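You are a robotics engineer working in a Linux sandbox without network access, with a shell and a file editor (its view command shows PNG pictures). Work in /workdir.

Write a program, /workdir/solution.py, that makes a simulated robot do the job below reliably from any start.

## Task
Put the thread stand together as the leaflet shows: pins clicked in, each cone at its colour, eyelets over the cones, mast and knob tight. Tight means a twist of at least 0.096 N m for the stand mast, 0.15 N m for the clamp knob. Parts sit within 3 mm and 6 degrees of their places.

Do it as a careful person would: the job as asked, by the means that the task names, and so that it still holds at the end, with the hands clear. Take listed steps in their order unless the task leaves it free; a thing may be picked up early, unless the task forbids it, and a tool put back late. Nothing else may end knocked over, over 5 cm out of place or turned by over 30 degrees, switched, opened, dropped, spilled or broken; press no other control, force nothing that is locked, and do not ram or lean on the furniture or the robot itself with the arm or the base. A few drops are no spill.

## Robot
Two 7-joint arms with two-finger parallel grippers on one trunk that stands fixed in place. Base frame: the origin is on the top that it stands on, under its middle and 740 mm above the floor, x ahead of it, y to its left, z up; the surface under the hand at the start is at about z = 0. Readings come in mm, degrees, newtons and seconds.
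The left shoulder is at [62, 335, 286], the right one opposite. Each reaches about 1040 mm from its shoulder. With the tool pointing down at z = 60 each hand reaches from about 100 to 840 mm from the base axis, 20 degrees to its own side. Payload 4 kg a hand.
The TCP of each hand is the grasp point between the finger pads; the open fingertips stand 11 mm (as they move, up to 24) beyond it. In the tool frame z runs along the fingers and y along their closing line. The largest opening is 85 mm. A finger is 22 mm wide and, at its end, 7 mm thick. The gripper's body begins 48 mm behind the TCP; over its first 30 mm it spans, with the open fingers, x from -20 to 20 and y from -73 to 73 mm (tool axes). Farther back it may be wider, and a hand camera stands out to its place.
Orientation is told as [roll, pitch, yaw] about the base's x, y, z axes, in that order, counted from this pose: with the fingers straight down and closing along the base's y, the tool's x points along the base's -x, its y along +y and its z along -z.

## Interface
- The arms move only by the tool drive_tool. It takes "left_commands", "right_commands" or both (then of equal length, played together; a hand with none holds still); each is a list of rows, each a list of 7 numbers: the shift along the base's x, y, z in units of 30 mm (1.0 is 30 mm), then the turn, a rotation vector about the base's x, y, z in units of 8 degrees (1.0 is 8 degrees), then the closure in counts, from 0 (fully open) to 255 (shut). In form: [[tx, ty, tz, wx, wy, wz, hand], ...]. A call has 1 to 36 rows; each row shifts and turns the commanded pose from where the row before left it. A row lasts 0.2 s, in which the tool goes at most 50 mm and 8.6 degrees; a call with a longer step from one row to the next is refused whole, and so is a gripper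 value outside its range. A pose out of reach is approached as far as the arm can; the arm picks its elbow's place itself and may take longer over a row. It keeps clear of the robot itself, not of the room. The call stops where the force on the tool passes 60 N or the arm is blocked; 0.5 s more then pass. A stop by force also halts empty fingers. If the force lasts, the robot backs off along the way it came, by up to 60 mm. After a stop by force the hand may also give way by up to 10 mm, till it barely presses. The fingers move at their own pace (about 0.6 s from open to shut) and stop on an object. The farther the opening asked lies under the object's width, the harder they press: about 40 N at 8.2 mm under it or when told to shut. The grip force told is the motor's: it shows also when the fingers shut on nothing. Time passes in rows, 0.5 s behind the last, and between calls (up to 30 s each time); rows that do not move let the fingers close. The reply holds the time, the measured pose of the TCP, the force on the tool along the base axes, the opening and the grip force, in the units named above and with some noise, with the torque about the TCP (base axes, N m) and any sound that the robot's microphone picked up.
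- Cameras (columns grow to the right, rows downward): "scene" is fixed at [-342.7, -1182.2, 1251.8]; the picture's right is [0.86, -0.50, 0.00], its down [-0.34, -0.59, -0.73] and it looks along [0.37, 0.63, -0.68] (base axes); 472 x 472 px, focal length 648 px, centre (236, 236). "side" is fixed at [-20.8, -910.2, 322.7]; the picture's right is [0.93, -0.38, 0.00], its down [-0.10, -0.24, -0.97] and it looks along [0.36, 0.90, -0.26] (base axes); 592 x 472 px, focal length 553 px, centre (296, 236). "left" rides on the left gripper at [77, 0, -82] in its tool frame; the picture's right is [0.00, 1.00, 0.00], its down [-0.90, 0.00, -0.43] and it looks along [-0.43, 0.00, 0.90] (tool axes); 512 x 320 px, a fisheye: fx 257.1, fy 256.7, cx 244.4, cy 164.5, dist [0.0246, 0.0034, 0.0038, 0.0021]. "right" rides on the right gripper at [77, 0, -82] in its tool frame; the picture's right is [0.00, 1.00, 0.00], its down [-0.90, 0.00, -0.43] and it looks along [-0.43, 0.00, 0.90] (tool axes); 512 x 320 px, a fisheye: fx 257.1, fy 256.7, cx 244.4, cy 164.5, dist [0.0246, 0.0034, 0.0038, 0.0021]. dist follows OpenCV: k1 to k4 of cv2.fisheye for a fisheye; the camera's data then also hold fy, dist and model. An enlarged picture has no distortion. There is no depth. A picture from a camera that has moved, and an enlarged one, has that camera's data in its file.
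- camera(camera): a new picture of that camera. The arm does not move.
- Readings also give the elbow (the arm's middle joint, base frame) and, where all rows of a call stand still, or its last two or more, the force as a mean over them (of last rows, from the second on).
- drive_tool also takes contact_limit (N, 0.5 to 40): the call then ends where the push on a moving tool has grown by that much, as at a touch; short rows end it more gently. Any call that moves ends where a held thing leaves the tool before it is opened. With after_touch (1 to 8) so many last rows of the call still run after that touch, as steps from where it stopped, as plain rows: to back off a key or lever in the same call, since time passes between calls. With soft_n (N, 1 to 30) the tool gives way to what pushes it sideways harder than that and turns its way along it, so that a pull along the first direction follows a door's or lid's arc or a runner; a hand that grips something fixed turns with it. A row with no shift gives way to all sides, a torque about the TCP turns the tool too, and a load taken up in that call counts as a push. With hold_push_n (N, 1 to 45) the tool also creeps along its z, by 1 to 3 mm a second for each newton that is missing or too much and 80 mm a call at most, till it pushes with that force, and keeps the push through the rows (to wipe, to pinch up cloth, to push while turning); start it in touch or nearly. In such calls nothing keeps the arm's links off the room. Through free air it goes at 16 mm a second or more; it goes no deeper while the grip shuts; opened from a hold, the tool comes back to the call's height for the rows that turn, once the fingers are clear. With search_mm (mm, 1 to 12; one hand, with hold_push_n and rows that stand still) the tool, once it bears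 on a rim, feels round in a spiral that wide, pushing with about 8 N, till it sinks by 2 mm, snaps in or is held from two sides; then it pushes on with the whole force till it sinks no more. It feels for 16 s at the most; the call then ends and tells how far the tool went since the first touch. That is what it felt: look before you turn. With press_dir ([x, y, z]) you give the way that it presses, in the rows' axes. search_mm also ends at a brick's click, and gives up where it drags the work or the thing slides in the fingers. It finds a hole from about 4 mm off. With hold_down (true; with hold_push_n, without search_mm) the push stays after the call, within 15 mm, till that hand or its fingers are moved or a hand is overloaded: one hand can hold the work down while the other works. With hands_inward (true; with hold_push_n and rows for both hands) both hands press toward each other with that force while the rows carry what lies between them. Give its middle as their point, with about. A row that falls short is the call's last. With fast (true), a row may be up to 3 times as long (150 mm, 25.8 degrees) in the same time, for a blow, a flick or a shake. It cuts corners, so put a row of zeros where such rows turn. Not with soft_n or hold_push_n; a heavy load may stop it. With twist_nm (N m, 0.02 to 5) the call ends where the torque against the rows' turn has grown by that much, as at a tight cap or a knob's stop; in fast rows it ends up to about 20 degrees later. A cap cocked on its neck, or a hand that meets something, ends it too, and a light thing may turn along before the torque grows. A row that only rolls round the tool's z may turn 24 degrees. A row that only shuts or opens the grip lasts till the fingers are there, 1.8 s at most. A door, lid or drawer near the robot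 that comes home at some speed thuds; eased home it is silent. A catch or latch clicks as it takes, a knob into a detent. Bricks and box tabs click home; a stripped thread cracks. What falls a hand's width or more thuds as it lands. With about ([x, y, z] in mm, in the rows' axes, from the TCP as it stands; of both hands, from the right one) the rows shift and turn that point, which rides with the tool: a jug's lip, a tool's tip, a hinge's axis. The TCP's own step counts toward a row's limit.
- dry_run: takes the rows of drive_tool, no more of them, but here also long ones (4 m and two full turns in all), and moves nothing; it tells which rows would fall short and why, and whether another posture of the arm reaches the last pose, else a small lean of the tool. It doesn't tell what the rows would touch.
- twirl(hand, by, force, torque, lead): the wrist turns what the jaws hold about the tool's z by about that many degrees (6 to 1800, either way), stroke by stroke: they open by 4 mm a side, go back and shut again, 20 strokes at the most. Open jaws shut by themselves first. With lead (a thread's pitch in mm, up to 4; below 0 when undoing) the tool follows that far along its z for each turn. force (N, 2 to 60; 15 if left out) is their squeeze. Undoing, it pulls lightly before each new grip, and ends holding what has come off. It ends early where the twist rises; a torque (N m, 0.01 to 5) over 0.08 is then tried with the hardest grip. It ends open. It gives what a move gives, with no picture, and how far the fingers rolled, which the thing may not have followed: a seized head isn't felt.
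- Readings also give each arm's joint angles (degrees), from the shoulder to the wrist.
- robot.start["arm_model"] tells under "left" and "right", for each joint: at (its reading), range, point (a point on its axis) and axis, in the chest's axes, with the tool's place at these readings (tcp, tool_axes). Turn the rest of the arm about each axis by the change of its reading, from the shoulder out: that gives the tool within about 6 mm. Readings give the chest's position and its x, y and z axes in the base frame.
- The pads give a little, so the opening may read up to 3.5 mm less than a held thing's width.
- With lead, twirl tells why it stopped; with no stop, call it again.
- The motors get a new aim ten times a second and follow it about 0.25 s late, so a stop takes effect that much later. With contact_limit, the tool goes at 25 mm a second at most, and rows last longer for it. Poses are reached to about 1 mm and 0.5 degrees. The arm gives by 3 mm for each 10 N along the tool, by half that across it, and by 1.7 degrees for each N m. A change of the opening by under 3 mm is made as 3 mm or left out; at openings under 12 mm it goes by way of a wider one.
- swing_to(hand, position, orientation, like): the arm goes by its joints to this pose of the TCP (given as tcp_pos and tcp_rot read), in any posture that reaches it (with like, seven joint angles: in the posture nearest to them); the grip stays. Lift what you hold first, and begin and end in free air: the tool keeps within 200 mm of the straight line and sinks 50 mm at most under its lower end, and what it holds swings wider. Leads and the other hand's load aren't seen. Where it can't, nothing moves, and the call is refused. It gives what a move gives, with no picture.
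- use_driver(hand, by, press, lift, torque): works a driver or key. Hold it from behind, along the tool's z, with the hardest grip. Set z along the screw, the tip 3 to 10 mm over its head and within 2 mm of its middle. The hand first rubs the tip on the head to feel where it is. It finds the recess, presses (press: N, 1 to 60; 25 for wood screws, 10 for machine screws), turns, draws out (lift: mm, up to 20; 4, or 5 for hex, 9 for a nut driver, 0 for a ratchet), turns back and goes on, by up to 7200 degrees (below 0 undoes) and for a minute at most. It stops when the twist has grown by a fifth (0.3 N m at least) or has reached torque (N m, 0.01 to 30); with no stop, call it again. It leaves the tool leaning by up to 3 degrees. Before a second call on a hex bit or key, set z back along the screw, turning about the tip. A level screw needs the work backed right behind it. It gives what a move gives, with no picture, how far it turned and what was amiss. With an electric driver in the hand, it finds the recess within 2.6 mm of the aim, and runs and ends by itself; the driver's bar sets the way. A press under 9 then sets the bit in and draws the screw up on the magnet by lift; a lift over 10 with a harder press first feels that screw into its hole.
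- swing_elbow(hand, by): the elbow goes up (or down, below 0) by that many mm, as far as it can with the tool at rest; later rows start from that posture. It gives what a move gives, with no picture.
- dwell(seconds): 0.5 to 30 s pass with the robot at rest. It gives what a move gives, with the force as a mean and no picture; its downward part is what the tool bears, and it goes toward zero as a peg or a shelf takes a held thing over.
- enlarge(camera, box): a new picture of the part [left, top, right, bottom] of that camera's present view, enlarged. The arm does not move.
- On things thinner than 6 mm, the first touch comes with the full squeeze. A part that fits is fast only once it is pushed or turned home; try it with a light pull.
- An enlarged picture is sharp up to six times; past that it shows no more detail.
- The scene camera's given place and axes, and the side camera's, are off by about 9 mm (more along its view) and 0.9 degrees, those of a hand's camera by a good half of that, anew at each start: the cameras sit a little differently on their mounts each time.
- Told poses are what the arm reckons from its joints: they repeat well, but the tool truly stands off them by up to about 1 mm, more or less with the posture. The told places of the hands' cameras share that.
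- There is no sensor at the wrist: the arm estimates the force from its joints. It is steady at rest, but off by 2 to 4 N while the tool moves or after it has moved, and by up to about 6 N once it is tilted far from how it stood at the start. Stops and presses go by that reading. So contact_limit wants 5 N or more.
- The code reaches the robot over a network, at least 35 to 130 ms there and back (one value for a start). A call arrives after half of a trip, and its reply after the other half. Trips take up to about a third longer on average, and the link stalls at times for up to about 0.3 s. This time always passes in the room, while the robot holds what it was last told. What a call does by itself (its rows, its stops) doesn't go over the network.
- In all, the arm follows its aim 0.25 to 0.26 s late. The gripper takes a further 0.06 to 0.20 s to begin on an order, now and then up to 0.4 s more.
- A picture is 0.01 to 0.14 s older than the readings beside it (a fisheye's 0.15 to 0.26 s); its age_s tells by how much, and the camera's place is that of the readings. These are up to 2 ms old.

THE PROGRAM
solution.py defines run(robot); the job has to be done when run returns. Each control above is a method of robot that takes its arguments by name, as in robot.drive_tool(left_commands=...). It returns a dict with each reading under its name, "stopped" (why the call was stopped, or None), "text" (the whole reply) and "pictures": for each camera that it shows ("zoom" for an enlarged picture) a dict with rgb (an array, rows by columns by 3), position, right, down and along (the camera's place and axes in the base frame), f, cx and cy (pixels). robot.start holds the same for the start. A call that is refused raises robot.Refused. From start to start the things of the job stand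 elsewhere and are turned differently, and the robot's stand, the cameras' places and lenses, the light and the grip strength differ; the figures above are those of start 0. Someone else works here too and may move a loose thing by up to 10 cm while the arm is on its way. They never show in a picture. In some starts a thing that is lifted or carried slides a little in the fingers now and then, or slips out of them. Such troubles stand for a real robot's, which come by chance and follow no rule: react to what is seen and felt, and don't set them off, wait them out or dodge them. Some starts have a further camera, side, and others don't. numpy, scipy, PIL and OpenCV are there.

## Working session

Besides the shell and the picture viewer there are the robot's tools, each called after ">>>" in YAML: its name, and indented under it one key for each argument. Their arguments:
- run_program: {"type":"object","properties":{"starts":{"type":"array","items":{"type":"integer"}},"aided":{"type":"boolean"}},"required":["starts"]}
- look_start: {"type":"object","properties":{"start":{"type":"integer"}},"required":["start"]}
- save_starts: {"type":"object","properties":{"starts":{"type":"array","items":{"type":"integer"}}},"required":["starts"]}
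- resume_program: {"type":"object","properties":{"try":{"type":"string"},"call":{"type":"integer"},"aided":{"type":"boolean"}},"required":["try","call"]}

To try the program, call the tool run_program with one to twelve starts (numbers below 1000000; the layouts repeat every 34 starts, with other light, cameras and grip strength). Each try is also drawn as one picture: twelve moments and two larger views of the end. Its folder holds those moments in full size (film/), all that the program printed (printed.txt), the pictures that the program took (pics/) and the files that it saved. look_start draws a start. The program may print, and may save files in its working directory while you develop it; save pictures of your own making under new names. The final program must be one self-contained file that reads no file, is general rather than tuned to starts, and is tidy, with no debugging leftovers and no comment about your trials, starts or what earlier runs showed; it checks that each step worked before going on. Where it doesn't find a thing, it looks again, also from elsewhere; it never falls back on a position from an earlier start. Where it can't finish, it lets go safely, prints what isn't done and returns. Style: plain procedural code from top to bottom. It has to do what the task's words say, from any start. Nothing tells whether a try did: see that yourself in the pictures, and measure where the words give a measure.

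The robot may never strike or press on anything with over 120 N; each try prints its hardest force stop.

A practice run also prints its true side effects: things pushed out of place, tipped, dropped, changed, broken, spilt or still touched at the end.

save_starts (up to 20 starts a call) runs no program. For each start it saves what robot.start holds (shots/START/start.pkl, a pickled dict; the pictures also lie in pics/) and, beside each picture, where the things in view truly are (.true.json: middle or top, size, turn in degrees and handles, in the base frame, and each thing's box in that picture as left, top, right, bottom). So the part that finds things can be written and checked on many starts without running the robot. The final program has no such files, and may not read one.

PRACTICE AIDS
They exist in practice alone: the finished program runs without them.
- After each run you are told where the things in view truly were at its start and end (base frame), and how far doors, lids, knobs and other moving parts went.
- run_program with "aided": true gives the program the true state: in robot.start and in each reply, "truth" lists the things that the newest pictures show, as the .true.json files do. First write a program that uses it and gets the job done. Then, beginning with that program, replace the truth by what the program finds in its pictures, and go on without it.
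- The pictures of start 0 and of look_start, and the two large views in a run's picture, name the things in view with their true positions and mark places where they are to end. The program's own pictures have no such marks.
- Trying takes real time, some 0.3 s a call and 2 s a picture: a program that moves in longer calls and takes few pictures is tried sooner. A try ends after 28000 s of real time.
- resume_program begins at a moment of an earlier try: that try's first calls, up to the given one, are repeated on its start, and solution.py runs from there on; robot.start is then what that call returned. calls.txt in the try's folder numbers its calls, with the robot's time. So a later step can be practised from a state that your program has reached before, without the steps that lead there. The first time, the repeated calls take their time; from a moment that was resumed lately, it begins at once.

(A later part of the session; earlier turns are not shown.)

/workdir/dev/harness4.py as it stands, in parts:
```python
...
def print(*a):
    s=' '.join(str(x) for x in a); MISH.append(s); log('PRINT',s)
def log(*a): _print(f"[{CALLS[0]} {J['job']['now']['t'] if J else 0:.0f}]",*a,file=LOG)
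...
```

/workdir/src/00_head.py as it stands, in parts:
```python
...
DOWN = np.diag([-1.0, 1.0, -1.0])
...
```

```bash
cd /workdir && cat > dev/E <<'E'
#!/bin/bash
# compact event log
grep -E "DROP|PRINT|FAILED|found|PUT DOWN|Trace|Error" runs/$1/log.txt | sed -E 's/ +/ /g; s/PRINT //; s/the //g' | cut -c1-${W:-110} | awk '{k=$0; sub(/^\[[0-9 ]*\] */,"",k); if(k==p||k==q){n++}else{if(n)print "   +"n; n=0; print $0}; q=p; p=k} END{if(n)print "   +"n}'
E
chmod +x dev/E; for s in 18 19; do echo "--- $s"; dev/E 034_start$s; done
```

```text
--- 18
[105 170] DROP pin [ 348.8 -111. 68.8]
[107 174] pin at red mark: pin slipped out of right hand
[128 218] found table [307.5 -96.2 23.5] 90
[174 298] DROP pin [349.3 -71.2 134.1]
[176 301] pin at green mark: pin slipped out of right hand
[185 315] found rack [ 495.8 -299.8 6. ] 0
[188 322] pin at green mark: pin is not where it was
[384 775] found table [376.6 -20.5 3.5] 90
[400 813] DROP pin [371.8 -91.3 130.9]
[402 816] pin at green mark: pin slipped out of right hand
[563 1211] found table [ 431. -105.3 3.5] 90
[585 1263] pin at green mark: left hand did not get there: stopped in row 4 (left hand): arm was blocked (uppe
   +4
[605 1284] FAILED pin at green mark
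[605 1284] PUT DOWN left
[639 1358] found table [322.4 95.8 3.5] 90
[688 1446] pin at blue mark: no hand can take pin
   +7
[688 1446] FAILED pin at blue mark
[701 1489] pad at red mark: pad is not where it was
[713 1507] found table [ 430.2 -257.2 0. ] 0
[758 1589] DROP pad [ 401.6 -206.9 163.3]
[761 1593] pad at yellow mark: pad slipped out of right hand
[770 1606] found table [ 405.5 -280.9 0. ] 0
[842 1735] DROP insert [320.9 84. 126.6]
[844 1738] insert at yellow mark: insert slipped out of left hand
[853 1751] found table [358. 120.7 0. ] 0
[999 1986] DROP mast [238. -37.1 170.6]
[1001 1990] mast: mast slipped out of right hand
[1162 2458] found table [ 179.8 -542.5 31.5] 97
[1162 2458] mast: no hand can take mast
   +6
[1162 2458] FAILED mast
[1162 2458] clear: right hand has no clear way
   +9
--- 19
[102 167] DROP pin [403.1 17.5 89. ]
[104 170] pin at red mark: pin slipped out of left hand
[319 688] found table [442.8 76.4 3.5] 90
[396 824] DROP pin [279.2 41.6 139.5]
[398 828] pin at yellow mark: pin slipped out of right hand
[424 882] found table [320.7 7.9 23.5] 90
[513 1023] pin at yellow mark: pin does not go on
   +6
[926 1582] FAILED pin at yellow mark
[931 1591] PUT DOWN right
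[1131 2059] found table [ 612.9 -283.6 3.5] 90
[1143 2088] pin at blue mark: right hand has no clear way
[1216 2194] pin at blue mark: pin does not go on
   +4
[1490 2549] PUT DOWN right
[1520 2620] found table [ 662.1 -234.4 3.5] 90
[1580 2723] PUT DOWN left
[1589 2743] pad at red mark: pad missed its pin
[1613 2787] found table [510.5 588. 0. ] 0
[1675 2897] PUT DOWN left
[1684 2914] pad at green mark: pad missed its pin
[1702 2949] found table [510.8 587.4 0. ] 0
[1787 3095] DROP insert [274.6 200.9 139.9]
[1789 3099] insert at red mark: insert slipped out of left hand
[1943 3440] found table [295.8 215.7 56.9] 173
[1957 3473] DROP insert [366.3 326.9 164.8]
[1959 3477] insert at red mark: insert slipped out of left hand
[2120 3789] found table [361.4 556.5 19.3] 99
[2147 3850] insert at red mark: insert is not to be seen at its seat
[2303 4184] found table [302.4 210. 23.9] 104
[2321 4221] DROP insert [236.2 217.9 126.9]
[2323 4225] insert at red mark: insert slipped out of right hand
[2346 4275] found table [171.1 244.9 0. ] 0
[2368 4314] insert at red mark: right hand did not get there: it fell short
   +2
[2421 4393] PUT DOWN left
[2428 4401] insert at green mark: left hand has no clear way
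   +14
[2456 4401] FAILED insert at green mark
[2456 4401] PUT DOWN left
[2460 4401] clear: left hand has no clear way
   +3
[2473 4432] insert at blue mark: left hand did not get there: stopped in row 4 (left hand): arm was blocked (u
   +1
[2475 4434] insert at blue mark: left hand did not get there: stopped in row 3 (left hand): arm was blocked (u
   +3
[2479 4438] insert at blue mark: left hand did not get there: stopped in row 2 (left hand): arm was blocked (u
   +1
[2481 4441] insert at blue mark: left hand did not get there: stopped in row 3 (left hand): arm was blocked (u
   +1
[2481 4441] insert at blue mark: there is no place to put insert down
   +4
[2481 4441] FAILED insert at blue mark
[2481 4441] PUT DOWN left
[2481 4441] clear: there is no place to put insert down
   +2
[2488 4453] red cone: insert slipped out of left hand
[2516 4503] red cone: red cone is not to be seen at its seat
[2601 4681] red cone: red cone is not to be found
   +5
[3034 5671] FAILED red cone
[3054 5733] DROP mast [372.4 33.9 134.6]
[3056 5736] mast: mast slipped out of right hand
[3192 6146] found table [294.3 137.6 27.4] 93
[3192 6146] mast: no hand can take mast
   +6
[3192 6146] FAILED mast
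```

```bash
cd /workdir && for s in 20 24; do echo "--- $s"; dev/E 034_start$s; done
```

```text
--- 20
[196 315] DROP pin [272.1 -88.9 140. ]
[198 318] pin at blue mark: pin slipped out of right hand
[377 722] found table [ 108.9 -330.2 3.5] 90
[390 771] PUT DOWN right
[390 771] pin at blue mark: there is no place to put pin down
   +12
[390 771] FAILED pin at blue mark
[394 779] PUT DOWN right
[394 779] clear: there is no place to put pin down
   +2
[399 790] pad at red mark: pin slipped out of right hand
[418 825] pad at red mark: pad slipped out of right hand
[427 841] found table [ 528.7 -332.4 0. ] 0
   +1
[458 904] found table [ 535.8 -315.7 0. ] 0
[545 1051] DROP pad [ 210.3 -131.7 162.8]
[548 1056] pad at yellow mark: pad slipped out of left hand
[559 1076] found table [ 171.9 -176.3 0. ] 0
[592 1136] PUT DOWN left
[595 1141] pad at yellow mark: pad slipped out of left hand
[743 1521] found table [ 8.2 12.9 17.1] 38
[773 1572] PUT DOWN right
[783 1601] pad at yellow mark: pad missed its pin
[792 1618] found table [ 338.5 -490. 0. ] 0
[820 1668] pad at yellow mark: pad slipped out of right hand
[829 1683] found stand [40. 0. 20.] 0
[926 1849] DROP insert [271.1 -10.5 139.7]
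[928 1853] insert at yellow mark: insert slipped out of right hand
[952 1897] found table [ 362.3 -151.1 18. ] 98
[1050 2072] DROP yellow cone [330.1 90. 200.4]
[1052 2076] yellow cone: yellow cone slipped out of left hand
[1073 2120] found table [371.9 164.4 39.7] 102
[1085 2152] PUT DOWN left
[1106 2196] found table [519.2 510.6 0. ] 0
[1128 2244] yellow cone: yellow cone is not to be seen at its seat
[1219 2424] yellow cone: yellow cone is not to be found
   +2
[1483 2996] found table [276.6 -0.9 46.8] 91
[1488 3031] yellow cone: yellow cone is not where it was
[1592 3230] yellow cone: yellow cone is not to be found
   +1
[1684 3428] FAILED yellow cone
[1704 3492] DROP mast [ 425.6 -114.3 143.7]
[1706 3496] mast: mast slipped out of right hand
[1724 3547] found table [ 486. -201.3 7.7] 90
[1845 3731] mast: mast does not go on
   +2
[2140 4099] mast: mast is not on its thread
[2259 4388] found table [382.1 2.6 31.5] 97
[2349 4551] mast: mast does not get tight
[2361 4574] mast: mast is not on its thread
[2382 4629] found table [418.5 -14.2 31.5] 97
[2396 4675] PUT DOWN right
[2426 4750] found table [ 526. -278.6 7.7] 90
   +1
[2465 4849] found table [ 514.3 -337.8 12.9] 92
[2478 4882] mast: mast slipped out of right hand
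[2478 4882] FAILED mast
--- 24
[244 369] DROP pin [360.2 -99. 122.5]
[246 373] pin at blue mark: pin slipped out of right hand
[267 416] found stand [120. 0. 5.] 0
[278 434] pin at blue mark: pin does not click in
[300 476] found table [ 398.8 -159. 3.5] 90
[379 598] pin at blue mark: pin does not go on
   +2
[571 842] pad at red mark: pad missed its pin
[591 867] PUT DOWN left
   +1
[614 907] found table [395.2 -69.5 0. ] 0
[695 1036] pad at green mark: pad slipped out of left hand
[879 1520] found table [-47.6 125.3 26.8] 75
[897 1560] DROP pad [237. 86.1 162.6]
[900 1564] pad at green mark: pad slipped out of left hand
[912 1582] found table [271.3 -4.6 20. ] 0
[951 1654] pad at green mark: pad is not to be seen at its seat
[962 1675] found stand [-40. 0. 20.] 0
[1001 1727] pad at blue mark: right hand has no clear way
[1007 1740] pad at blue mark: pad is not where it was
[1217 2279] found table [ -69.5 -223.8 26.8] 75
   +1
[1444 2858] found table [ -68.3 -157.5 26.8] 75
   +1
[1671 3440] found table [ -64.7 -140.7 28.2] 84
[1684 3474] pad at blue mark: fingers did not get round pad
[1876 3990] found table [ -70.7 -244.5 27.3] 79
[1885 4015] pad at blue mark: pad is not where it was
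[2087 4538] found table [ -63.5 -188.7 28.1] 84
   +1
[2272 5061] found table [ 8.9 -28.4 26.8] 75
[2272 5061] pad at blue mark: no hand can take pad
[2272 5061] FAILED pad at blue mark
[2323 5161] DROP insert [223.7 186.5 164.4]
[2325 5165] insert at green mark: insert slipped out of right hand
[2339 5191] found table [161.8 310.9 0. ] 0
[2384 5272] DROP insert [239.4 5.6 164.7]
[2386 5276] insert at yellow mark: insert slipped out of right hand
[2412 5326] found table [393.2 40.1 18.3] 99
[2467 5419] DROP red cone [519.2 506.8 165.1]
[2469 5423] red cone: red cone slipped out of left hand
[2487 5460] found table [548. 576.1 28. ] 95
[2499 5486] PUT DOWN left
[2529 5546] found table [521.4 600.2 0. ] 0
[2550 5585] red cone: red cone slipped out of left hand
[2568 5620] found table [492.3 455.5 28. ] 95
[2581 5646] PUT DOWN left
[2608 5701] found table [393. 584. 28.] 95
   +1
[2640 5768] found table [310.3 604.5 0. ] 0
[2692 5861] green cone: green cone is not to be seen at its seat
[2707 5885] found stand [-40. 0. 29.] 0
[2750 5964] DROP mast [383.1 -26.3 149.7]
[2752 5967] mast: mast slipped out of right hand
[2941 6540] found table [-72.5 354.4 7.7] 90
[2951 6566] mast: fingers did not get round mast
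[3135 7109] found table [-47.8 -95. 25.5] 86
[3146 7138] mast: mast is not where it was
[3366 7760] found table [ -65.9 -122.1 7.7] 90
[3383 7810] mast: fingers did not get round mast
[3554 8323] found table [-61.8 -72.2 7.7] 90
   +1
[3754 8921] found table [ -23.6 -102.5 72.4] 104
[3761 8940] mast: mast is not where it was
[3770 8965] found table [ -69.4 -163.9 7.3] 83
[3779 8989] mast: fingers did not get round mast
[3843 9142] found table [-32.2 -68.3 55.8] 97
[3850 9187] mast: mast is not where it was
[3850 9187] FAILED mast
```

```bash
cd /workdir && grep -E "SPOTF|FIND|free mast" runs/034_start14/log.txt | tail -6 | cut -c1-150; ls runs/034_start14/*spot* | tail -3; ls runs/034_start17/*spot* | tail -3;  ls runs/034_start18/*spot* | tail -2; ls runs/034_start19/*spot* | tail -2; cat dev/m.py dev/v2.py dev/v1.py
```

```text
[712 1211] free mast [203.6   8.9  20.1] 40.6 tilt 0.0 d [-4. -4.  0.] share 0.00
[712 1211] SPOTF mast (array([ 519.3, -332.4,   31.5]), -94, 97) 0.48 cpu 17
[721 1246] free mast [ 494.4 -403.8    6. ] -90.0 tilt 0.0 d [-0.2  0.4  0. ] share 0.33
[721 1246] free mast [203.6   8.9  20.1] 40.6 tilt 0.0 d [-4. -4.  0.] share 0.00
[721 1246] SPOTF mast (array([ 526.6, -333.5,    7.7]), 89, 90) 0.36 cpu 10
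[721 1246] free mast [ 521.6 -332.3   31.5] -92.8 tilt 97.0 d [2.4 0.1 0. ] share 0.57
runs/034_start14/o580_spot.jpg
runs/034_start14/o712_spot.jpg
runs/034_start14/o721_spot.jpg
runs/034_start17/o878_spot.jpg
runs/034_start17/o888_spot.jpg
runs/034_start17/o909_spot.jpg
runs/034_start18/o770_spot.jpg
runs/034_start18/o853_spot.jpg
runs/034_start19/o959_spot.jpg
runs/034_start19/o971_spot.jpg
import sys,cv2,numpy as np,glob
fs=[f for a in sys.argv[3:] for f in sorted(glob.glob(a))]; cols=int(sys.argv[1]); S=int(sys.argv[2]); ims=[]
for f in fs:
    im=cv2.imread(f); k=S/max(im.shape[:2]); im=cv2.resize(im,None,fx=k,fy=k,interpolation=cv2.INTER_AREA); c=np.zeros((S,S,3),np.uint8); c[:im.shape[0],:im.shape[1]]=im[:S,:S]
    cv2.putText(c,f.split('start')[-1][:22],(3,12),0,0.42,(0,255,255)); ims.append(c)
ims+=[ims[0]*0]*(-len(ims)%cols); cv2.imwrite('/workdir/tmp/m.png',np.vstack([np.hstack(ims[k:k+cols]) for k in range(0,len(ims),cols)]))
exec(open('/workdir/dev/off.py').read())
ims=[]
for a in sys.argv[1:]:
    f,kind=a.split(':'); D=pickle.load(open(f'/workdir/runs/{f}.pkl','rb')); job=dict(mount=D['mount'],things=D['things'],shoulder=D['shoulder'],base=D['things'][0],edges=[]); t0=time.time()
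    v=table_view(job,D['P'],D['low'],D['high'],D['known']); pose,sure=spot(job,v,kind,obstacles(job),True)
    print(a,pose[0].round(),'tilt %.0f sure %.2f %.0fs'%(np.degrees(np.arccos(np.clip(pose[1][2,2],-1,1))),sure,time.time()-t0))
    p=D['P'][0]; c=project(camera_of(p,job['mount'][p['hand']]),middle_of(SHAPES[kind],pose)); k=int(p['f']*.4)
    ims.append(cv2.resize(cv2.getRectSubPix(overlay(job,p,SHAPES[kind],pose),(k,k),tuple(map(float,c))),(260,260),interpolation=cv2.INTER_AREA))
mont(ims,5)
exec(open('/workdir/dev/off.py').read())
ims=[]
for a in sys.argv[1:]:
    D=pickle.load(open(f'/workdir/runs/{a}.pkl','rb')); p=D['P'][0]; im=cv2.resize(p['rgb'],(390,390),interpolation=cv2.INTER_AREA); cv2.putText(im,a[4:],(3,14),0,.5,(255,255,0)); ims.append(im)
mont(ims,4)
```

```bash
cd /workdir && python3 dev/m.py 3 400 runs/034_start14/o712_spot.jpg runs/034_start14/o721_spot.jpg runs/034_start17/o878_spot.jpg  runs/034_start17/o909_spot.jpg runs/034_start20/o1724_spot.jpg runs/034_start14/o721_free.jpg; grep -E "SPOTF" runs/034_start17/log.txt | tail -9 | cut -c1-110
```

```text
[797 1432] SPOTF mast (array([  63.2, -128.3,   31.5]), 0, 97) 0.16 cpu 7
[797 1432] SPOTF mast (array([-58.2, 400.3,   7.3]), 84, 83) 0.40 cpu 58
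[810 1490] SPOTF mast (array([-160.8,  502.8,    7.7]), 0, 90) 0.24 cpu 7
[824 1527] SPOTF mast (array([ 73.2, 518. ,   7.3]), -179, 83) 0.14 cpu 7
[860 1582] SPOTF mast (array([-60. , 253.6,   7.3]), -84, 83) 0.36 cpu 58
[878 1646] SPOTF mast (array([-145.2,   30.3,   50.7]), 173, 103) 0.26 cpu 10
[888 1682] SPOTF mast (array([ 52. , 164. ,  31.5]), -3, 97) 0.20 cpu 7
[888 1682] SPOTF mast (array([ -40.3, -633.8,   31.5]), -84, 97) 0.40 cpu 59
[909 1745] SPOTF mast (array([  81.5, -438. ,   31.5]), 89, 97) 0.37 cpu 4
```

View /workdir/tmp/m.png

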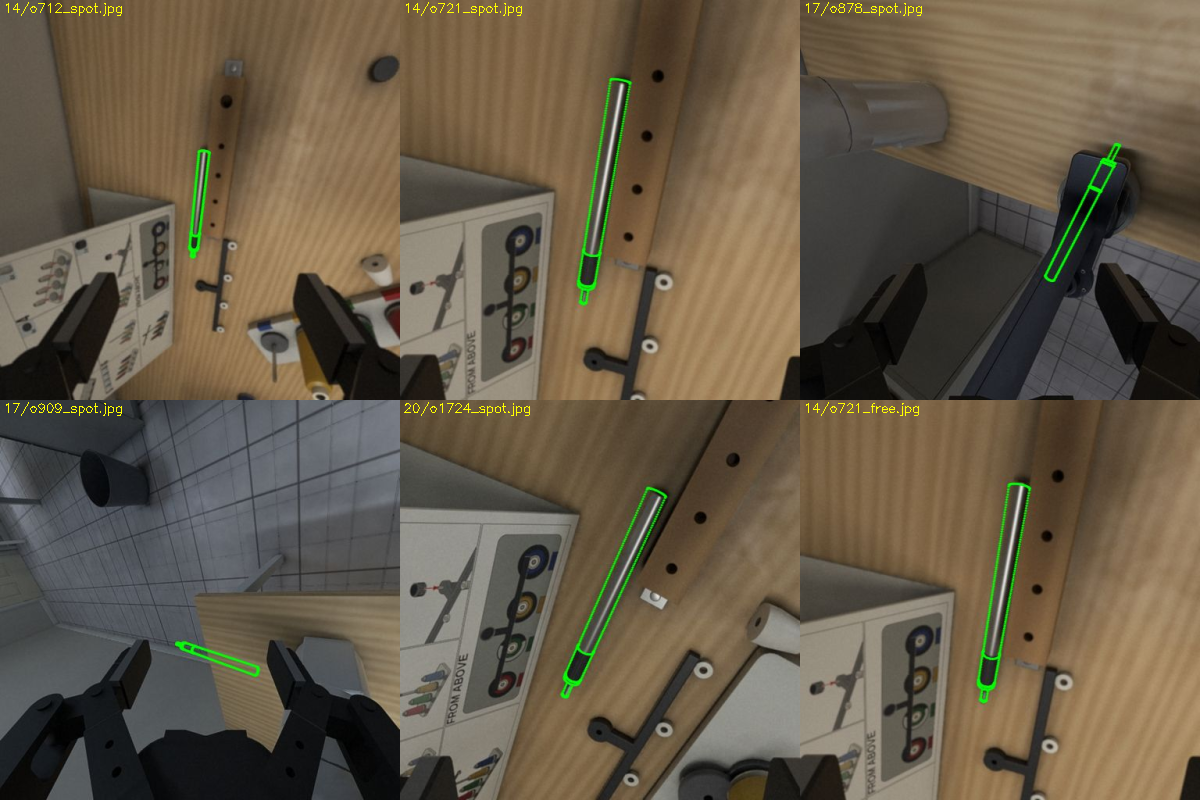

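```bash
cd /workdir && for f in runs/02[4-9]_*/log.txt runs/03[0-2]_*/log.txt; do grep -H -E "thud" $f | sed -E 's/runs\///; s/\/log.txt//; s/ +/ /g; s/F\[[^]]*\]//; s/q\[[^]]*\]//' | cut -c1-150 | while read l; do n=$(echo "$l" | sed -E 's/^[^[]*\[([0-9]+).*/\1/'); k=$(awk -v n=$n '/PICK/{split($1,a,"["); if(a[2]+0<=n){k=$4" "$5" @"a[2]}} END{print k}' $f); echo "$l | $k"; done; done | cut -c1-175 | head -50
```

```text
024_start13:[233 343] drive r [ 602. -153.3 228.7] [ 0.3 -0.2 -167.4]  op 51.6/0.0  ['heard: thud', 'stopped in row 7 (right hand): the held thing lef | pad right @222
024_start6:[518 762] drive l [524.4 252.5 234.1] [ 0. -0.2 164.5]  op 0.0/14.4  ['heard: thud', 'stopped in row 6 (left hand): the held thing left the | green cone @504
025_start14:[144 242] drive r [273.5 -4.1 164.9] [ -0.1 -0.3 -124.2]  op 54.5/0.1  ['heard: thud'] | 
025_start14:[171 278] drive l [339. -17.2 222.8] [ 0.1 0.2 126.8]  op 63.5/0.1  ['heard: thud'] | 
025_start14:[187 308] drive r [207.1 12.7 299.2] [ -0.2 -0.2 -109.5]  op 47.5/0.0  ['heard: thud'] | 
025_start14:[215 352] drive r [231.1 137.7 146.3] [ 0.1 0. -121.8]  op 53.5/0.0  ['heard: thud'] | 
025_start14:[230 381] drive l [465.7 151.2 199.6] [ 0. -5. 154.2]  op 64.0/0.0  ['heard: thud'] | 
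025_start14:[247 415] drive r [223.2 -5.8 297.4] [ 0. -0.5 -49.5]  op 36.0/0.1  ['heard: thud'] | 
025_start17:[112 181] drive r [306.4 99.8 156.4] [ 0.1 -0.3 -122.1]  op 74.0/0.0  ['heard: thud'] | 
025_start17:[142 224] drive l [304.1 20.5 164.1] [ -0.2 -0.2 132.9]  op 53.6/0.1  ['heard: thud'] | 
025_start17:[171 264] drive l [337.3 217.9 269.7] [ -0.2 -0.1 154.8]  op 64.0/0.0  ['heard: thud'] | 
025_start17:[188 301] drive r [324.9 -65.1 157.1] [ 0.1 0. -131. ]  op 27.6/0.1  ['heard: thud'] | 
025_start17:[204 330] drive l [470.5 102.5 167. ] [ -0.1 0. 139.3]  op 53.6/0.1  ['heard: thud'] | 
025_start17:[219 353] drive l [385.7 276.1 270.1] [ 0.1 0.1 -169.3]  op 64.4/0.0  ['heard: thud'] | 
025_start18:[88 154] drive r [ 424.5 -148.5 173.7] [ 0. -0.1 -119.7]  op 27.6/0.1  ['heard: thud'] | 
025_start18:[112 185] drive r [ 368. -138.3 193.8] [ 0.1 0. -150.5]  op 73.8/0.1  ['heard: thud'] | 
025_start18:[140 224] drive l [265. 26. 164.6] [ -0.3 -0.1 120.8]  op 53.9/0.1  ['heard: thud'] | 
025_start18:[167 258] drive l [563. 238.3 210.1] [ 0.2 0. 173.2]  op 64.4/0.1  ['heard: thud'] | 
025_start18:[183 287] drive r [ 346.9 -166.8 233.7] [ 0.1 0.1 -153.3]  op 47.6/0.1  ['heard: thud'] | 
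025_start18:[196 308] drive r [406.2 -45.3 173.8] [ -0.1 -0.1 -96.9]  op 27.6/0.0  ['heard: thud'] | 
025_start18:[212 332] drive r [223.8 95.6 164. ] [ -0.1 0. -104. ]  op 53.5/0.1  ['heard: thud'] | 
025_start18:[228 359] drive l [374.5 193.2 218.4] [ 0.2 0. 157.7]  op 64.0/0.1  ['heard: thud'] | 
025_start18:[260 413] drive l [354.7 -41.1 220.5] [-0.1 0. 97.9]  op 36.0/0.1  ['heard: thud'] | 
025_start19:[88 154] drive r [422.3 -9.5 182.2] [ 0.2 0.2 -99.1]  op 27.7/0.1  ['heard: thud'] | 
025_start19:[115 188] drive r [ 521.2 -198. 158.5] [ -0.3 -0.1 -164. ]  op 74.1/0.1  ['heard: thud'] | 
025_start19:[142 222] drive r [279.2 41.9 164.4] [ 0. 0. -118.7]  op 53.4/0.1  ['heard: thud'] | 
025_start19:[172 265] drive l [299. 243.7 269.2] [ 0. 0.2 162.1]  op 64.4/0.0  ['heard: thud'] | 
025_start19:[190 296] drive r [458.3 -60.7 199.8] [ 0.1 0. -163.1]  op 47.6/0.0  ['heard: thud'] | 
025_start19:[219 344] drive l [451.7 311.9 166.5] [ -0.2 -0.1 167.7]  op 0.0/20.4  ['heard: thud', 'stopped in row 5 (left hand): the held thing left | 
025_start19:[246 397] drive l [280.5 -38.4 156.4] [ -0.1 0.3 121.2]  op 74.1/0.0  ['heard: thud'] | 
025_start19:[260 418] drive l [325.8 83.1 268.6] [ 0.1 0.1 -179.1]  op 35.9/0.0  ['heard: thud, thud'] | 
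025_start20:[126 218] drive l [318.9 15.3 201.6] [ 0.2 -0.2 129.6]  op 54.1/0.1  ['heard: thud'] | 
025_start20:[153 253] drive l [320.6 203.4 235.7] [ 0.1 -0.3 152.1]  op 63.7/0.0  ['heard: thud'] | 
025_start20:[177 284] drive r [ 363.7 -131.2 173.2] [ -0.3 -0.1 -112.4]  op 27.6/0.0  ['heard: thud'] | 
025_start20:[193 313] drive l [271.7 -90.2 164.1] [ 0. -0.1 120.1]  op 53.6/0.1  ['heard: thud'] | 
025_start20:[206 340] drive l [289.4 13.3 234.9] [ 0.1 -0.3 125.1]  op 64.0/0.0  ['heard: thud'] | 
025_start20:[236 384] drive l [335.3 29.9 240.8] [ 0.2 -0.1 -179.3]  op 35.9/0.0  ['heard: thud'] | 
026_start6:[181 322] drive r [270.5 -89.4 227.8] [ 0. -0.1 -135.2]  op 0.0/26.2  ['heard: thud', 'stopped in row 11 (right hand): the held thing left | pin right @163
029_start7:[220 354] drive l [281.2 163.7 141.8] [ 0.1 0.1 146.6]  op 54.8/0.1  ['heard: thud'] | pad left @196
032_start1:[218 340] drive r [331.4 -94.4 218.2] [ 0. 0.4 -123.8]  op 0.0/17.1  ['heard: thud', 'stopped in row 9 (right hand): the held thing left th | pin right @206
```

```bash
cd /workdir; awk '{split($1,a,"["); n=a[2]+0} n>=424 && n<=470' runs/034_start19/log.txt | sed -E 's/ +/ /g; s/q\[[^]]*\]//' | cut -c1-190 | head -30; echo; awk '{split($1,a,"["); n=a[2]+0} n>=300 && n<=345' runs/034_start24/log.txt | sed -E 's/ +/ /g; s/q\[[^]]*\]//' | cut -c1-190 | head -20
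```

```text
[424 882] free pin [ 441.6 -249.1 6. ] -89.9 tilt 0.0 d [-4. -4. 0.] share 0.00
[424 882] free pin [281.1 46.6 5. ] -88.6 tilt 0.0 d [1.9 4.9 0. ] share 0.14
[424 882] SPOTF pin (array([320.9, 8.3, 23.5]), 138, 90) 0.41 cpu 7
[424 882] free pin [320.7 7.9 23.5] 137.5 tilt 90.0 d [-0.6 -0.8 0. ] share 0.55
[424 882] found table [320.7 7.9 23.5] 90
[424 882] plan pin seat 174.3 left cpu 1
[424 882] plan pin seat 164.1 right cpu 1
[425 882] dry_r l [277.5 148.4 307.6] [ 14.9 -1.4 -137. ] F[ 1.7 -0.4 0.2] op 85.0/0.1  ['every row is in reach']
[426 896] PICK pin right [320.7 7.9 23.5] yaw,pitch [-42.5 35. ]
[427 896] dry_r r [ 345. -380.2 471.6] [ 0.1 -0.3 170.3] F[0.1 0.9 0.2] op 85.0/0.1  ['every row is in reach']
[429 902] fit pin [321.7 8.2 23.5] 137.3 d [1. 0.3 0. ] share 0.65
[430 907] drive r [305.1 24.1 59.9] [ -0.3 35.1 -43.1] F[ 0.5 -0.2 -1.7] op 28.1/0.1  []
[434 911] fit pin [321. 8.6 23.5] 137.3 d [-0.7 0.4 0. ] share 0.76
[435 913] drive r [303.5 25.1 46.8] [ -0.3 35.1 -43.1] F[-0.8 0.6 0.4] op 28.1/0.0  []
[439 918] held pin [48.4 -1.1 65.2] d [-0.3 -1.1 2.5] tilt 86.3 share 0.95 true off [ 56.7 110.5 119.2] tilt 0
[439 918] picked r [304.3 24.7 142.1] [ -0.3 35.1 -43.1] F[ 1. -0.1 -0.7] op 8.2/26.5 
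[440 918] dry_r r [304.3 24.7 142.1] [ -0.3 35.1 -43.1] F[ 1. -0.1 -0.7] op 8.2/26.5  ['every row is in reach']
[442 927] fit base [278.1 82.2 -0. ] -88.7 d [-0.2 0.5 0. ] share 1.00
[443 927] held pin [48.4 -0.9 65.7] d [0. 0.2 0.5] tilt 0.8 share 0.96 true off [ 102.1 -163.4 82.9] tilt 0
[445 930] fit ring [279.4 42.3 20.3] 0.0 d [0.3 0. 0. ] share 0.97
[446 931] over [279.4 42.3 20.3]
[450 937] drive r [300.3 43.2 98.1] [ 1.5 -51.2 179.8] F[0. 0.1 0.4] op 8.2/26.7  ['stopped in row 9 (right hand): the force on the tool changed by as much as was asked; the comma']
[459 949] drive r [300.2 43.7 98.2] [ 0.1 -50.5 -178.7] F[-1.5 -1.2 0.5] op 8.2/26.9  ['stopped in row 9 (right hand): the force on the tool changed by as much as was asked; the comma']
[462 953] drive r [298.5 42.2 97.9] [ 0.6 -51.2 -179.6] F[-1.2 1.4 1.4] op 8.2/26.8  ['stopped in row 9 (right hand): the force on the tool changed by as much as was asked; the comma']
[465 958] drive r [300.8 41.5 98.2] [ 1.1 -50.6 -179.4] F[ 1.3 -0.6 0.9] op 8.2/27.2  ['stopped in row 8 (right hand): the force on the tool changed by as much as was asked; the comma']
[470 964] drive r [300.3 41.5 98. ] [ 0.6 -51.2 -179.6] F[ 1.2 -0.4 0.7] op 8.2/27.1  ['stopped in row 8 (right hand): the force on the tool changed by as much as was asked; the comma']

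[300 476] free pin [ 491.2 -198.6 6. ] -90.0 tilt 0.0 d [-4. -4. 0.] share 0.00
[300 476] free pin [241.4 -73.9 5. ] -88.1 tilt 0.0 d [-0.9 -0.2 0. ] share 0.04
[300 476] SPOTF pin (array([ 398.8, -159. , 3.5]), 143, 90) 0.60 cpu 7
[300 476] free pin [318.9 -98.9 3.5] -36.9 tilt 90.0 d [1.7 2.2 0. ] share 0.77
[300 476] found table [ 398.8 -159. 3.5] 90
[300 476] plan pin seat 195.0 left cpu 1
[301 476] dry_r r [ 251.4 -128.9 308.3] [ 15.1 -1.2 -51.7] F[ 1.3 0.7 -0.5] op 85.2/0.1  ['every row is in reach']
[302 490] PICK pin left [ 398.8 -159. 3.5] yaw,pitch [143. 45.]
[303 490] dry_r l [345.5 380. 470.5] [ -0.2 -0.3 -170. ] F[ 0. 0.2 -2.5] op 24.3/0.1  ['every row is in reach']
[305 497] fit pin [ 398.6 -159.4 3.5] 142.1 d [-0.2 -0.4 0. ] share 0.56
[306 502] drive l [ 357.2 -127.5 37.5] [ 0.6 45. 142.2] F[ 0.8 -2.1 -2. ] op 27.3/0.1  []
[308 503] fit pin [ 398.3 -157.8 3.5] 142.6 d [-0.3 1.6 0. ] share 0.82
[309 506] drive l [ 355.6 -126. 25.4] [ -0.1 45. 142.2] F[ 2.7 -2.7 -1.2] op 27.3/0.1  []
[319 518] held pin [17.7 -1.6 59.6] d [-4.5 -1.6 6. ] tilt 92.6 share 0.87 true off [-186.2 -93.4 -138.6] tilt 0
[319 518] picked l [ 355.6 -125.4 121. ] [ 0.3 45.1 142.4] F[ 2.4 -1.7 -1.8] op 8.1/43.1 
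[320 518] dry_r l [ 355.6 -125.4 121. ] [ 0.3 45.1 142.4] F[ 2.4 -1.7 -1.8] op 8.1/43.1  ['every row is in reach']
[322 525] fit base [238.5 46.4 -0. ] -88.3 d [0.3 0.1 0. ] share 1.00
[323 525] held pin [18. -1.7 59. ] d [ 0.3 -0.2 -0.7] tilt 0.9 share 0.86 true off [ 96.3 -161.9 91.4] tilt 0
[325 529] fit ring [240.7 -73. 20.2] 0.0 d [-1.6 0.5 0. ] share 0.88
[326 530] over [240.7 -73. 20.2]
```

```bash
cd /workdir && python3 dev/m.py 3 420 runs/034_start19/o439_held.jpg runs/034_start19/o443_held.jpg runs/034_start19/o445_ring.jpg runs/034_start24/o319_held.jpg runs/034_start24/o323_held.jpg runs/034_start24/o325_ring.jpg; for s in 18 19 24; do grep -E "held pin|does not go|snap" runs/034_start$s/log.txt | awk '{split($1,a,"["); n=a[2]+0} n>100' | sed -E 's/ +/ /g; s/true off.*//; s/\] \[.*heard/ heard/' | cut -c1-90 | awk '/snap|does not/{print; next} {split($0,a,"\\] held pin \\["); split(a[2],b," "); x=b[1]; if (x+0>8||x+0<-8) print}' | head -22; echo; done
```

```text
[154 265] drive r [ 348.4 -110. 93.  heard: snap']
[579 1250] held pin [-55.2 -2. 52.7] d [ 0.2 -2. 0.1] tilt 90.1 share 0.84 
[584 1260] held pin [-55.1 -1.9 52.8] d [0.1 0.2 0. ] tilt 0.0 share 0.87 
[589 1265] held pin [-55.1 -1.8 52.8] d [-0. 0.1 -0. ] tilt 0.0 share 0.84 
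[594 1270] held pin [-55.1 -1.7 52.8] d [-0. 0.1 0. ] tilt 0.0 share 0.85 
[599 1275] held pin [-55.1 -1.6 52.8] d [ 0. 0.1 -0. ] tilt 0.0 share 0.83 
[604 1280] held pin [-55.1 -1.6 52.8] d [-0. 0.1 0. ] tilt 0.0 share 0.85 
[608 1288] held pin [-56. -1.5 53.6] d [-0.9 0.1 0.8] tilt 90.2 share 0.82 
[611 1293] held pin [-55.2 -1.1 55.7] d [0.7 0.4 2.1] tilt 88.6 share 0.82 
[657 1399] held pin [30.4 0.2 64.2] d [-0.1 0.2 1.8] tilt 86.8 share 0.95 
[662 1410] held pin [30.6 0.2 63.6] d [ 0.3 -0. -0.6] tilt 1.2 share 0.99 
[684 1440] drive r [284.4 33.4 71.2 heard: snap']

[349 742] drive l [276.9 201.2 94.  heard: snap']
[378 791] drive r [277.8 123.2 92.8 heard: snap']
[439 918] held pin [48.4 -1.1 65.2] d [-0.3 -1.1 2.5] tilt 86.3 share 0.95 
[443 927] held pin [48.4 -0.9 65.7] d [0. 0.2 0.5] tilt 0.8 share 0.96 
[513 1023] PRINT the pin at the yellow mark: the pin does not go on
[518 1026] held pin [49. 0.3 64.9] d [ 0.6 1.2 -0.8] tilt 1.2 share 0.87 
[575 1107] PRINT the pin at the yellow mark: the pin does not go on
[580 1110] held pin [50.7 -0.1 63.6] d [ 1.7 -0.4 -1.3] tilt 2.1 share 0.93 
[639 1192] PRINT the pin at the yellow mark: the pin does not go on
[644 1196] held pin [51.6 0.6 62.7] d [ 0.9 0.7 -0.9] tilt 1.0 share 0.80 
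[714 1293] PRINT the pin at the yellow mark: the pin does not go on
[719 1296] held pin [53. 0.6 61. ] d [ 1.4 -0. -1.7] tilt 1.7 share 0.90 
[789 1394] PRINT the pin at the yellow mark: the pin does not go on
[794 1398] held pin [53.4 0.5 60.3] d [ 0.4 -0. -0.7] tilt 0.8 share 0.90 
[862 1493] PRINT the pin at the yellow mark: the pin does not go on
[867 1496] held pin [54.3 0.5 59.1] d [ 1. -0. -1.2] tilt 0.0 share 0.90 
[926 1582] PRINT the pin at the yellow mark: the pin does not go on
[934 1596] held pin [56.7 0.3 51.1] d [ 2.3 -0.2 -8. ] tilt 99.1 share 0.93 
[937 1598] held pin [56.7 0.3 50.9] d [ 0. -0. -0.2] tilt 89.7 share 0.98 
[1143 2088] held pin [34.5 -0.8 59.1] d [-0.3 -0.8 0.7] tilt 90.7 share 0.88 
[1148 2103] held pin [34.1 -0.7 60.5] d [-0.4 0.1 1.4] tilt 0.0 share 0.96 
[1216 2194] PRINT the pin at the blue mark: the pin does not go on

[138 207] drive l [233.6 165.9 94.2 heard: snap']
[193 287] drive l [236.7 86.1 93.6 heard: snap']
[226 340] drive r [241.3 8.7 92.6 heard: snap']
[319 518] held pin [17.7 -1.6 59.6] d [-4.5 -1.6 6. ] tilt 92.6 share 0.87 
[323 525] held pin [18. -1.7 59. ] d [ 0.3 -0.2 -0.7] tilt 0.9 share 0.86 
[379 598] PRINT the pin at the blue mark: the pin does not go on
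[384 601] held pin [18.3 -1.8 58.7] d [ 0.2 -0. -0.2] tilt 0.0 share 0.87 
[442 676] PRINT the pin at the blue mark: the pin does not go on
[447 679] held pin [18.8 -1.7 58.1] d [ 0.5 0.1 -0.7] tilt 0.0 share 0.87 
[511 762] PRINT the pin at the blue mark: the pin does not go on
[516 765] held pin [20.4 -1.7 54.8] d [ 1.6 -0. -3.3] tilt 0.0 share 0.89 
[532 786] drive l [267.7 -73.7 57.3 heard: snap']
```

View /workdir/tmp/m.png

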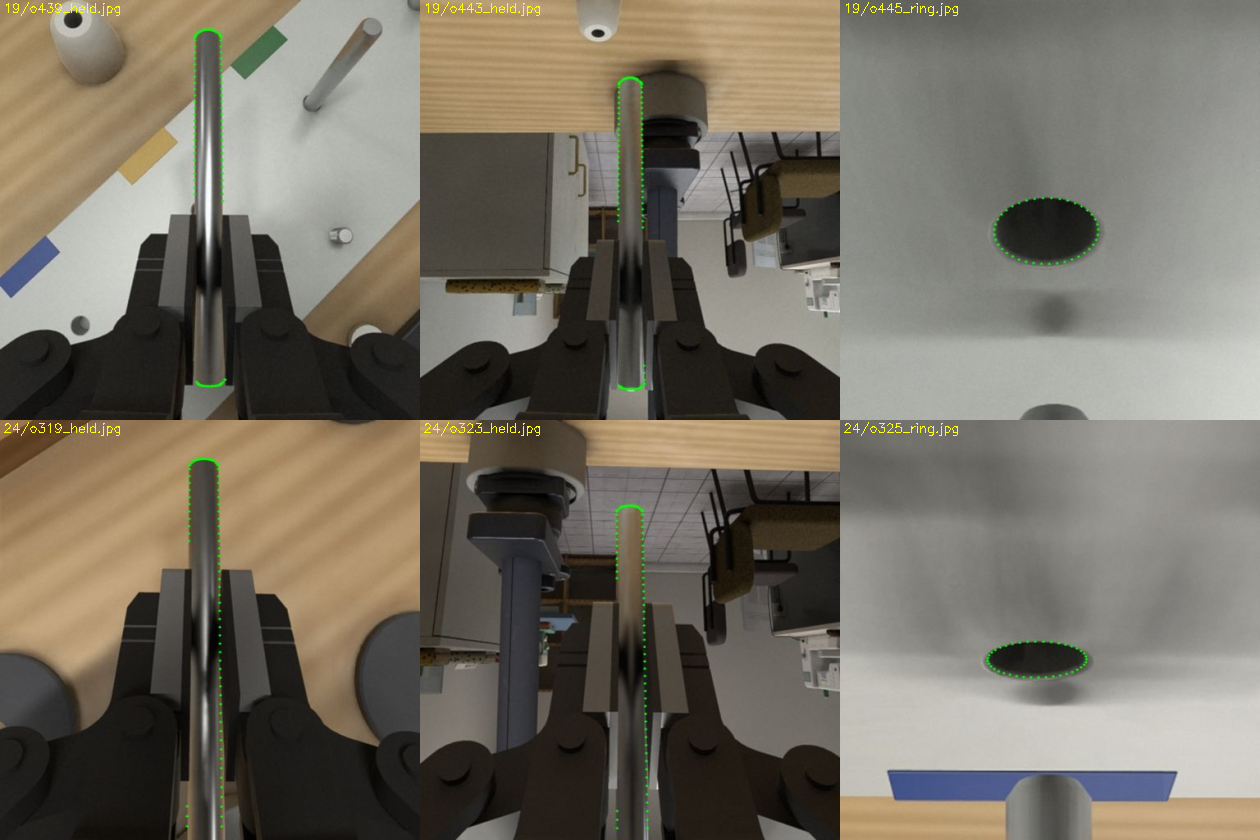

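```bash
cd /workdir && awk '{split($1,a,"["); n=a[2]+0} n>=563 && n<=587' runs/034_start18/log.txt | sed -E 's/ +/ /g' | grep -vE "free|SPOT|held" | cut -c1-260 | tail -9; echo; awk '{split($1,a,"["); n=a[2]+0} (n>=2395 && n<=2430)|| (n>=2462&&n<=2474)' runs/034_start19/log.txt | sed -E 's/ +/ /g' | grep -vE "free|SPOT|every row" | cut -c1-230 | tail -22
```

```text
[570 1239] drive l [ 368.1 -133.3 59.4] [ 0.1 -25.2 146.9] F[0.1 0.2 1.5] op 27.6/0.0 q[51, 66, -1, 44, -6, 92, -18] []
[573 1241] fit pin [306.2 -95.1 23.5] -31.8 d [-1.4 -1.5 0. ] share 0.83
[574 1243] drive l [ 368.5 -133.9 47.6] [ 0.1 -25.2 147.9] F[-0.1 0.3 0.9] op 27.6/0.0 q[51, 67, -1, 44, -6, 91, -18] []
[579 1250] picked l [ 368.3 -133.5 142.3] [ 0. -25.1 147.9] F[ 1. -0.9 -1.6] op 8.0/30.9 q[51, 61, -2, 39, -6, 102, -20]
[581 1253] dry_r l [ 368.3 -133.1 162.5] [ 0. -25.1 147.9] F[ 0.5 0.3 -2.1] op 8.0/31.0 q[51, 61, -2, 37, -6, 104, -20] ['every row is in reach']
[583 1260] fit base [284.9 -7.8 0.2] 121.0 d [-1.6 -0.3 0. ] share 1.00
[585 1263] drive l [298.4 11.4 216.4] [ 1.4 65. 92.1] F[ 3.5 -0.4 -1.2] op 8.0/31.1 q[-39, 63, -81, 142, -8, -9, 83] ['the left upper arm leant on something, up to 51 N', 'stopped in row 4 (left hand): the arm was blocked (upper arm on something outside); the 
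[585 1263] PRINT the pin at the green mark: the left hand did not get there: stopped in row 4 (left hand): the arm was blocked (upper arm on something outside); the commanded pose is now the measured one
[586 1263] dry_r l [298.4 11.4 216.4] [ 1.4 65. 92.1] F[ 3.5 -0.4 -1.2] op 8.0/31.1 q[-39, 63, -81, 142, -8, -9, 83] ['every row is in reach']

[2421 4393] picked l [363.5 545.4 123. ] [-0.1 -4.7 97.3] F[-0.2 1.6 -2.6] op 33.1/26.0 q[-36, 22, -6, 118, 10, 37, 105]
[2421 4393] PUT DOWN left
[2424 4401] held insert [-10. -1.2 10.7] d [ 0. 0. -0.1] tilt 29.4 share 0.99 true off [0.1 0.4 1.4] tilt 29
[2425 4401] dry_r l [494.8 588.8 116.6] [ 0.4 64.7 -179.7] F[ 3.7 2. -0.6] op 33.1/27.1 q[-46, 49, 17, 134, -120, 77, 175] ['left hand would fall short: row 5, 6 (row 5: joint 6, 7 at its end (1 is at the shoulder); shor']
[2426 4401] dry_r l [494.8 588.8 116.6] [ 0.4 64.7 -179.7] F[ 3.7 2. -0.6] op 33.1/27.1 q[-46, 49, 17, 134, -120, 77, 175] ['left hand would fall short: row 6, 7 (row 6: joint 6, 7 at its end (1 is at the shoulder); shor']
[2427 4401] dry_r l [494.8 588.8 116.6] [ 0.4 64.7 -179.7] F[ 3.7 2. -0.6] op 33.1/27.1 q[-46, 49, 17, 134, -120, 77, 175] ['left hand would fall short: row 6, 7, 8 (row 6: joint 6, 7 at its end (1 is at the shoulder); s']
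[2428 4401] dry_r l [494.8 588.8 116.6] [ 0.4 64.7 -179.7] F[ 3.7 2. -0.6] op 33.1/27.1 q[-46, 49, 17, 134, -120, 77, 175] ['left hand would fall short: row 9, 10 (row 9: joint 7 at its end (1 is at the shoulder); short ']
[2428 4401] PRINT the insert at the green mark: the left hand has no clear way
[2428 4401] PUT DOWN left
[2429 4401] dry_r l [494.8 588.8 116.6] [ 0.4 64.7 -179.7] F[ 3.7 2. -0.6] op 33.1/27.1 q[-46, 49, 17, 134, -120, 77, 175] ['left hand would fall short: row 5, 6 (row 5: joint 6, 7 at its end (1 is at the shoulder); shor']
[2430 4401] dry_r l [494.8 588.8 116.6] [ 0.4 64.7 -179.7] F[ 3.7 2. -0.6] op 33.1/27.1 q[-46, 49, 17, 134, -120, 77, 175] ['left hand would fall short: row 6, 7 (row 6: joint 6, 7 at its end (1 is at the shoulder); shor']
[2462 4401] dry_r l [494.8 588.8 116.6] [ 0.4 64.7 -179.7] F[ 3.7 2. -0.6] op 33.1/27.1 q[-46, 49, 17, 134, -120, 77, 175] ['left hand would fall short: row 6, 7 (row 6: joint 6, 7 at its end (1 is at the shoulder); shor']
[2463 4401] dry_r l [494.8 588.8 116.6] [ 0.4 64.7 -179.7] F[ 3.7 2. -0.6] op 33.1/27.1 q[-46, 49, 17, 134, -120, 77, 175] ['left hand would fall short: row 6, 7, 8 (row 6: joint 6, 7 at its end (1 is at the shoulder); s']
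[2464 4401] dry_r l [494.8 588.8 116.6] [ 0.4 64.7 -179.7] F[ 3.7 2. -0.6] op 33.1/27.1 q[-46, 49, 17, 134, -120, 77, 175] ['left hand would fall short: row 9, 10 (row 9: joint 7 at its end (1 is at the shoulder); short ']
[2464 4401] PRINT clear: the left hand has no clear way
[2464 4401] ===== clear
[2468 4423] ===== the insert at the blue mark
[2468 4423] PUT DOWN left
[2471 4429] held insert [-10. -1.2 10.7] d [0. 0. 0.] tilt 29.1 share 0.99 true off [-0.5 -0.5 0.7] tilt 29
[2473 4432] drive l [589.1 417.5 114.7] [ -0.1 64.8 170.2] F[ 4.3 2.7 -0.3] op 33.1/27.4 q[-63, 65, -50, 135, 13, -49, 51] ['the left upper arm leant on something, up to 180 N', 'stopped in row 4 (left hand): the arm was blocked (
[2473 4432] PRINT the insert at the blue mark: the left hand did not get there: stopped in row 4 (left hand): the arm was blocked (upper arm on something outside); the commanded pose is now the measured one
[2473 4432] PUT DOWN left
```

```bash
cd /workdir && cat > dev/q1.py <<'E'
import re,glob,numpy as np,sys
for pat in ('026_*','034_*'):
    Q=[];jumps=[]
    for f in glob.glob(f'/workdir/runs/{pat}/log.txt'):
        last={}
        for l in open(f):
            m=re.search(r' ([lr]) \[([^]]*)\] \[([^]]*)\].* q\[([^]]*)\]',l)
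            if not m: continue
            q=np.array([int(x) for x in m[4].split(',')]); rot=[float(x) for x in m[3].split()]; h=m[1]
            if h in last and (last[h]==q).all(): continue
            if h in last and abs(q[2])>45>=abs(last[h][2]): jumps.append((f.split('/')[-2][-7:],l.split()[0],list(map(int,last[h])),list(map(int,q)),round(rot[1])))
            last[h]=q; Q.append([*q,rot[1]])
    Q=np.array(Q); print(pat,len(Q),'q6 pct',np.percentile(Q[:,5],[0,.5,2,10,50]),'|q3| pct',np.percentile(abs(Q[:,2]),[50,90,99,100]),'|q5|',np.percentile(abs(Q[:,4]),[50,90,99,100]))
    for j in jumps[:14]: print('  ',*j)
E
python3 dev/q1.py
```

```text
026_* 1090 q6 pct [-18.      6.445  14.     25.     46.   ] |q3| pct [11.   28.   53.11 93.  ] |q5| [ 8.   22.   46.11 61.  ]
   _start6 [223 [40, 59, -19, 60, -10, 97, -38] [10, 73, -65, 78, 22, 70, 99] 43
   _start6 [274 [50, 61, -44, 78, 46, 59, -29] [48, 54, -49, 74, 41, 69, -25] 0
   _start1 [77 [-5, 39, -43, 107, 36, 47, 32] [-10, 31, -51, 100, 27, 61, 39] 0
   _start1 [379 [8, 14, -27, 134, 10, 33, -13] [-13, 8, -47, 144, 18, 17, -19] 13
   _start8 [672 [33, 24, -15, 95, 7, 60, -6] [78, 30, 52, 96, -25, 66, -154] 0
   _start8 [771 [54, 21, 14, 88, -5, 71, -154] [88, 35, 74, 90, -34, 81, -175] 1
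   start30 [370 [64, 76, -2, 19, 1, 99, -4] [65, 75, 51, 2, -51, 118, -3] -15
   start30 [683 [18, 3, -1, 80, 0, 96, 0] [52, 63, -54, 33, 54, 74, -41] 20
   start29 [357 [17, 6, -29, 144, 9, 21, -3] [-5, 10, -54, 144, 24, 20, -18] 10
   start16 [728 [35, 14, -2, 98, 0, 67, 2] [-9, 33, -75, 96, 32, 76, 150] 0
034_* 3574 q6 pct [-84.    -9.    22.46  37.    80.  ] |q3| pct [ 12.    36.    59.27 136.  ] |q5| [  3.  29.  62. 141.]
   start19 [166 [-18, 3, 1, 79, 0, 96, 0] [24, 16, -46, 99, 12, 69, 81] 0
   start19 [218 [42, -19, 9, 123, 0, 61, -79] [69, -22, 65, 95, 20, 94, 35] 0
   start19 [256 [36, -21, -27, 121, -20, 65, -51] [71, 46, -59, 78, 32, 89, -29] -15
   start19 [1043 [60, -10, 16, 117, 0, 58, -83] [49, -13, 65, 80, 12, 105, -16] 0
   start19 [1087 [36, -21, -25, 122, -19, 65, -51] [68, 45, -57, 79, 30, 88, -28] -15
   start19 [1811 [42, -5, 26, 109, 2, 76, -86] [55, -14, 63, 95, 13, 90, 47] 0
   start19 [1817 [74, -4, 43, 87, 2, 95, 62] [60, 20, 53, 65, -17, 100, 80] 0
   start19 [1842 [108, 4, 28, 80, -2, 95, 68] [49, -13, 65, 80, 12, 105, -17] 0
   start19 [1906 [10, -2, 19, 79, 1, 103, -1] [-29, -32, 68, 111, 18, 92, 41] 1
   start19 [1913 [-15, 3, 4, 80, 0, 96, 0] [-107, 27, 54, 104, -12, 88, 22] -30
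   start19 [2275 [73, 5, 5, 79, 0, 95, -63] [27, -6, 55, 79, 5, 104, -6] 0
   start19 [2326 [11, -2, 20, 79, 1, 103, -1] [17, -10, 63, 80, 9, 104, -12] 0
   start19 [2472 [0, -2, 9, 78, 0, 103, 0] [-57, 68, -52, 137, 0, -65, 54] 65
   start19 [2486 [-73, 60, -43, 134, 40, -38, 36] [-104, -9, -77, 77, -9, 104, 15] 0
```

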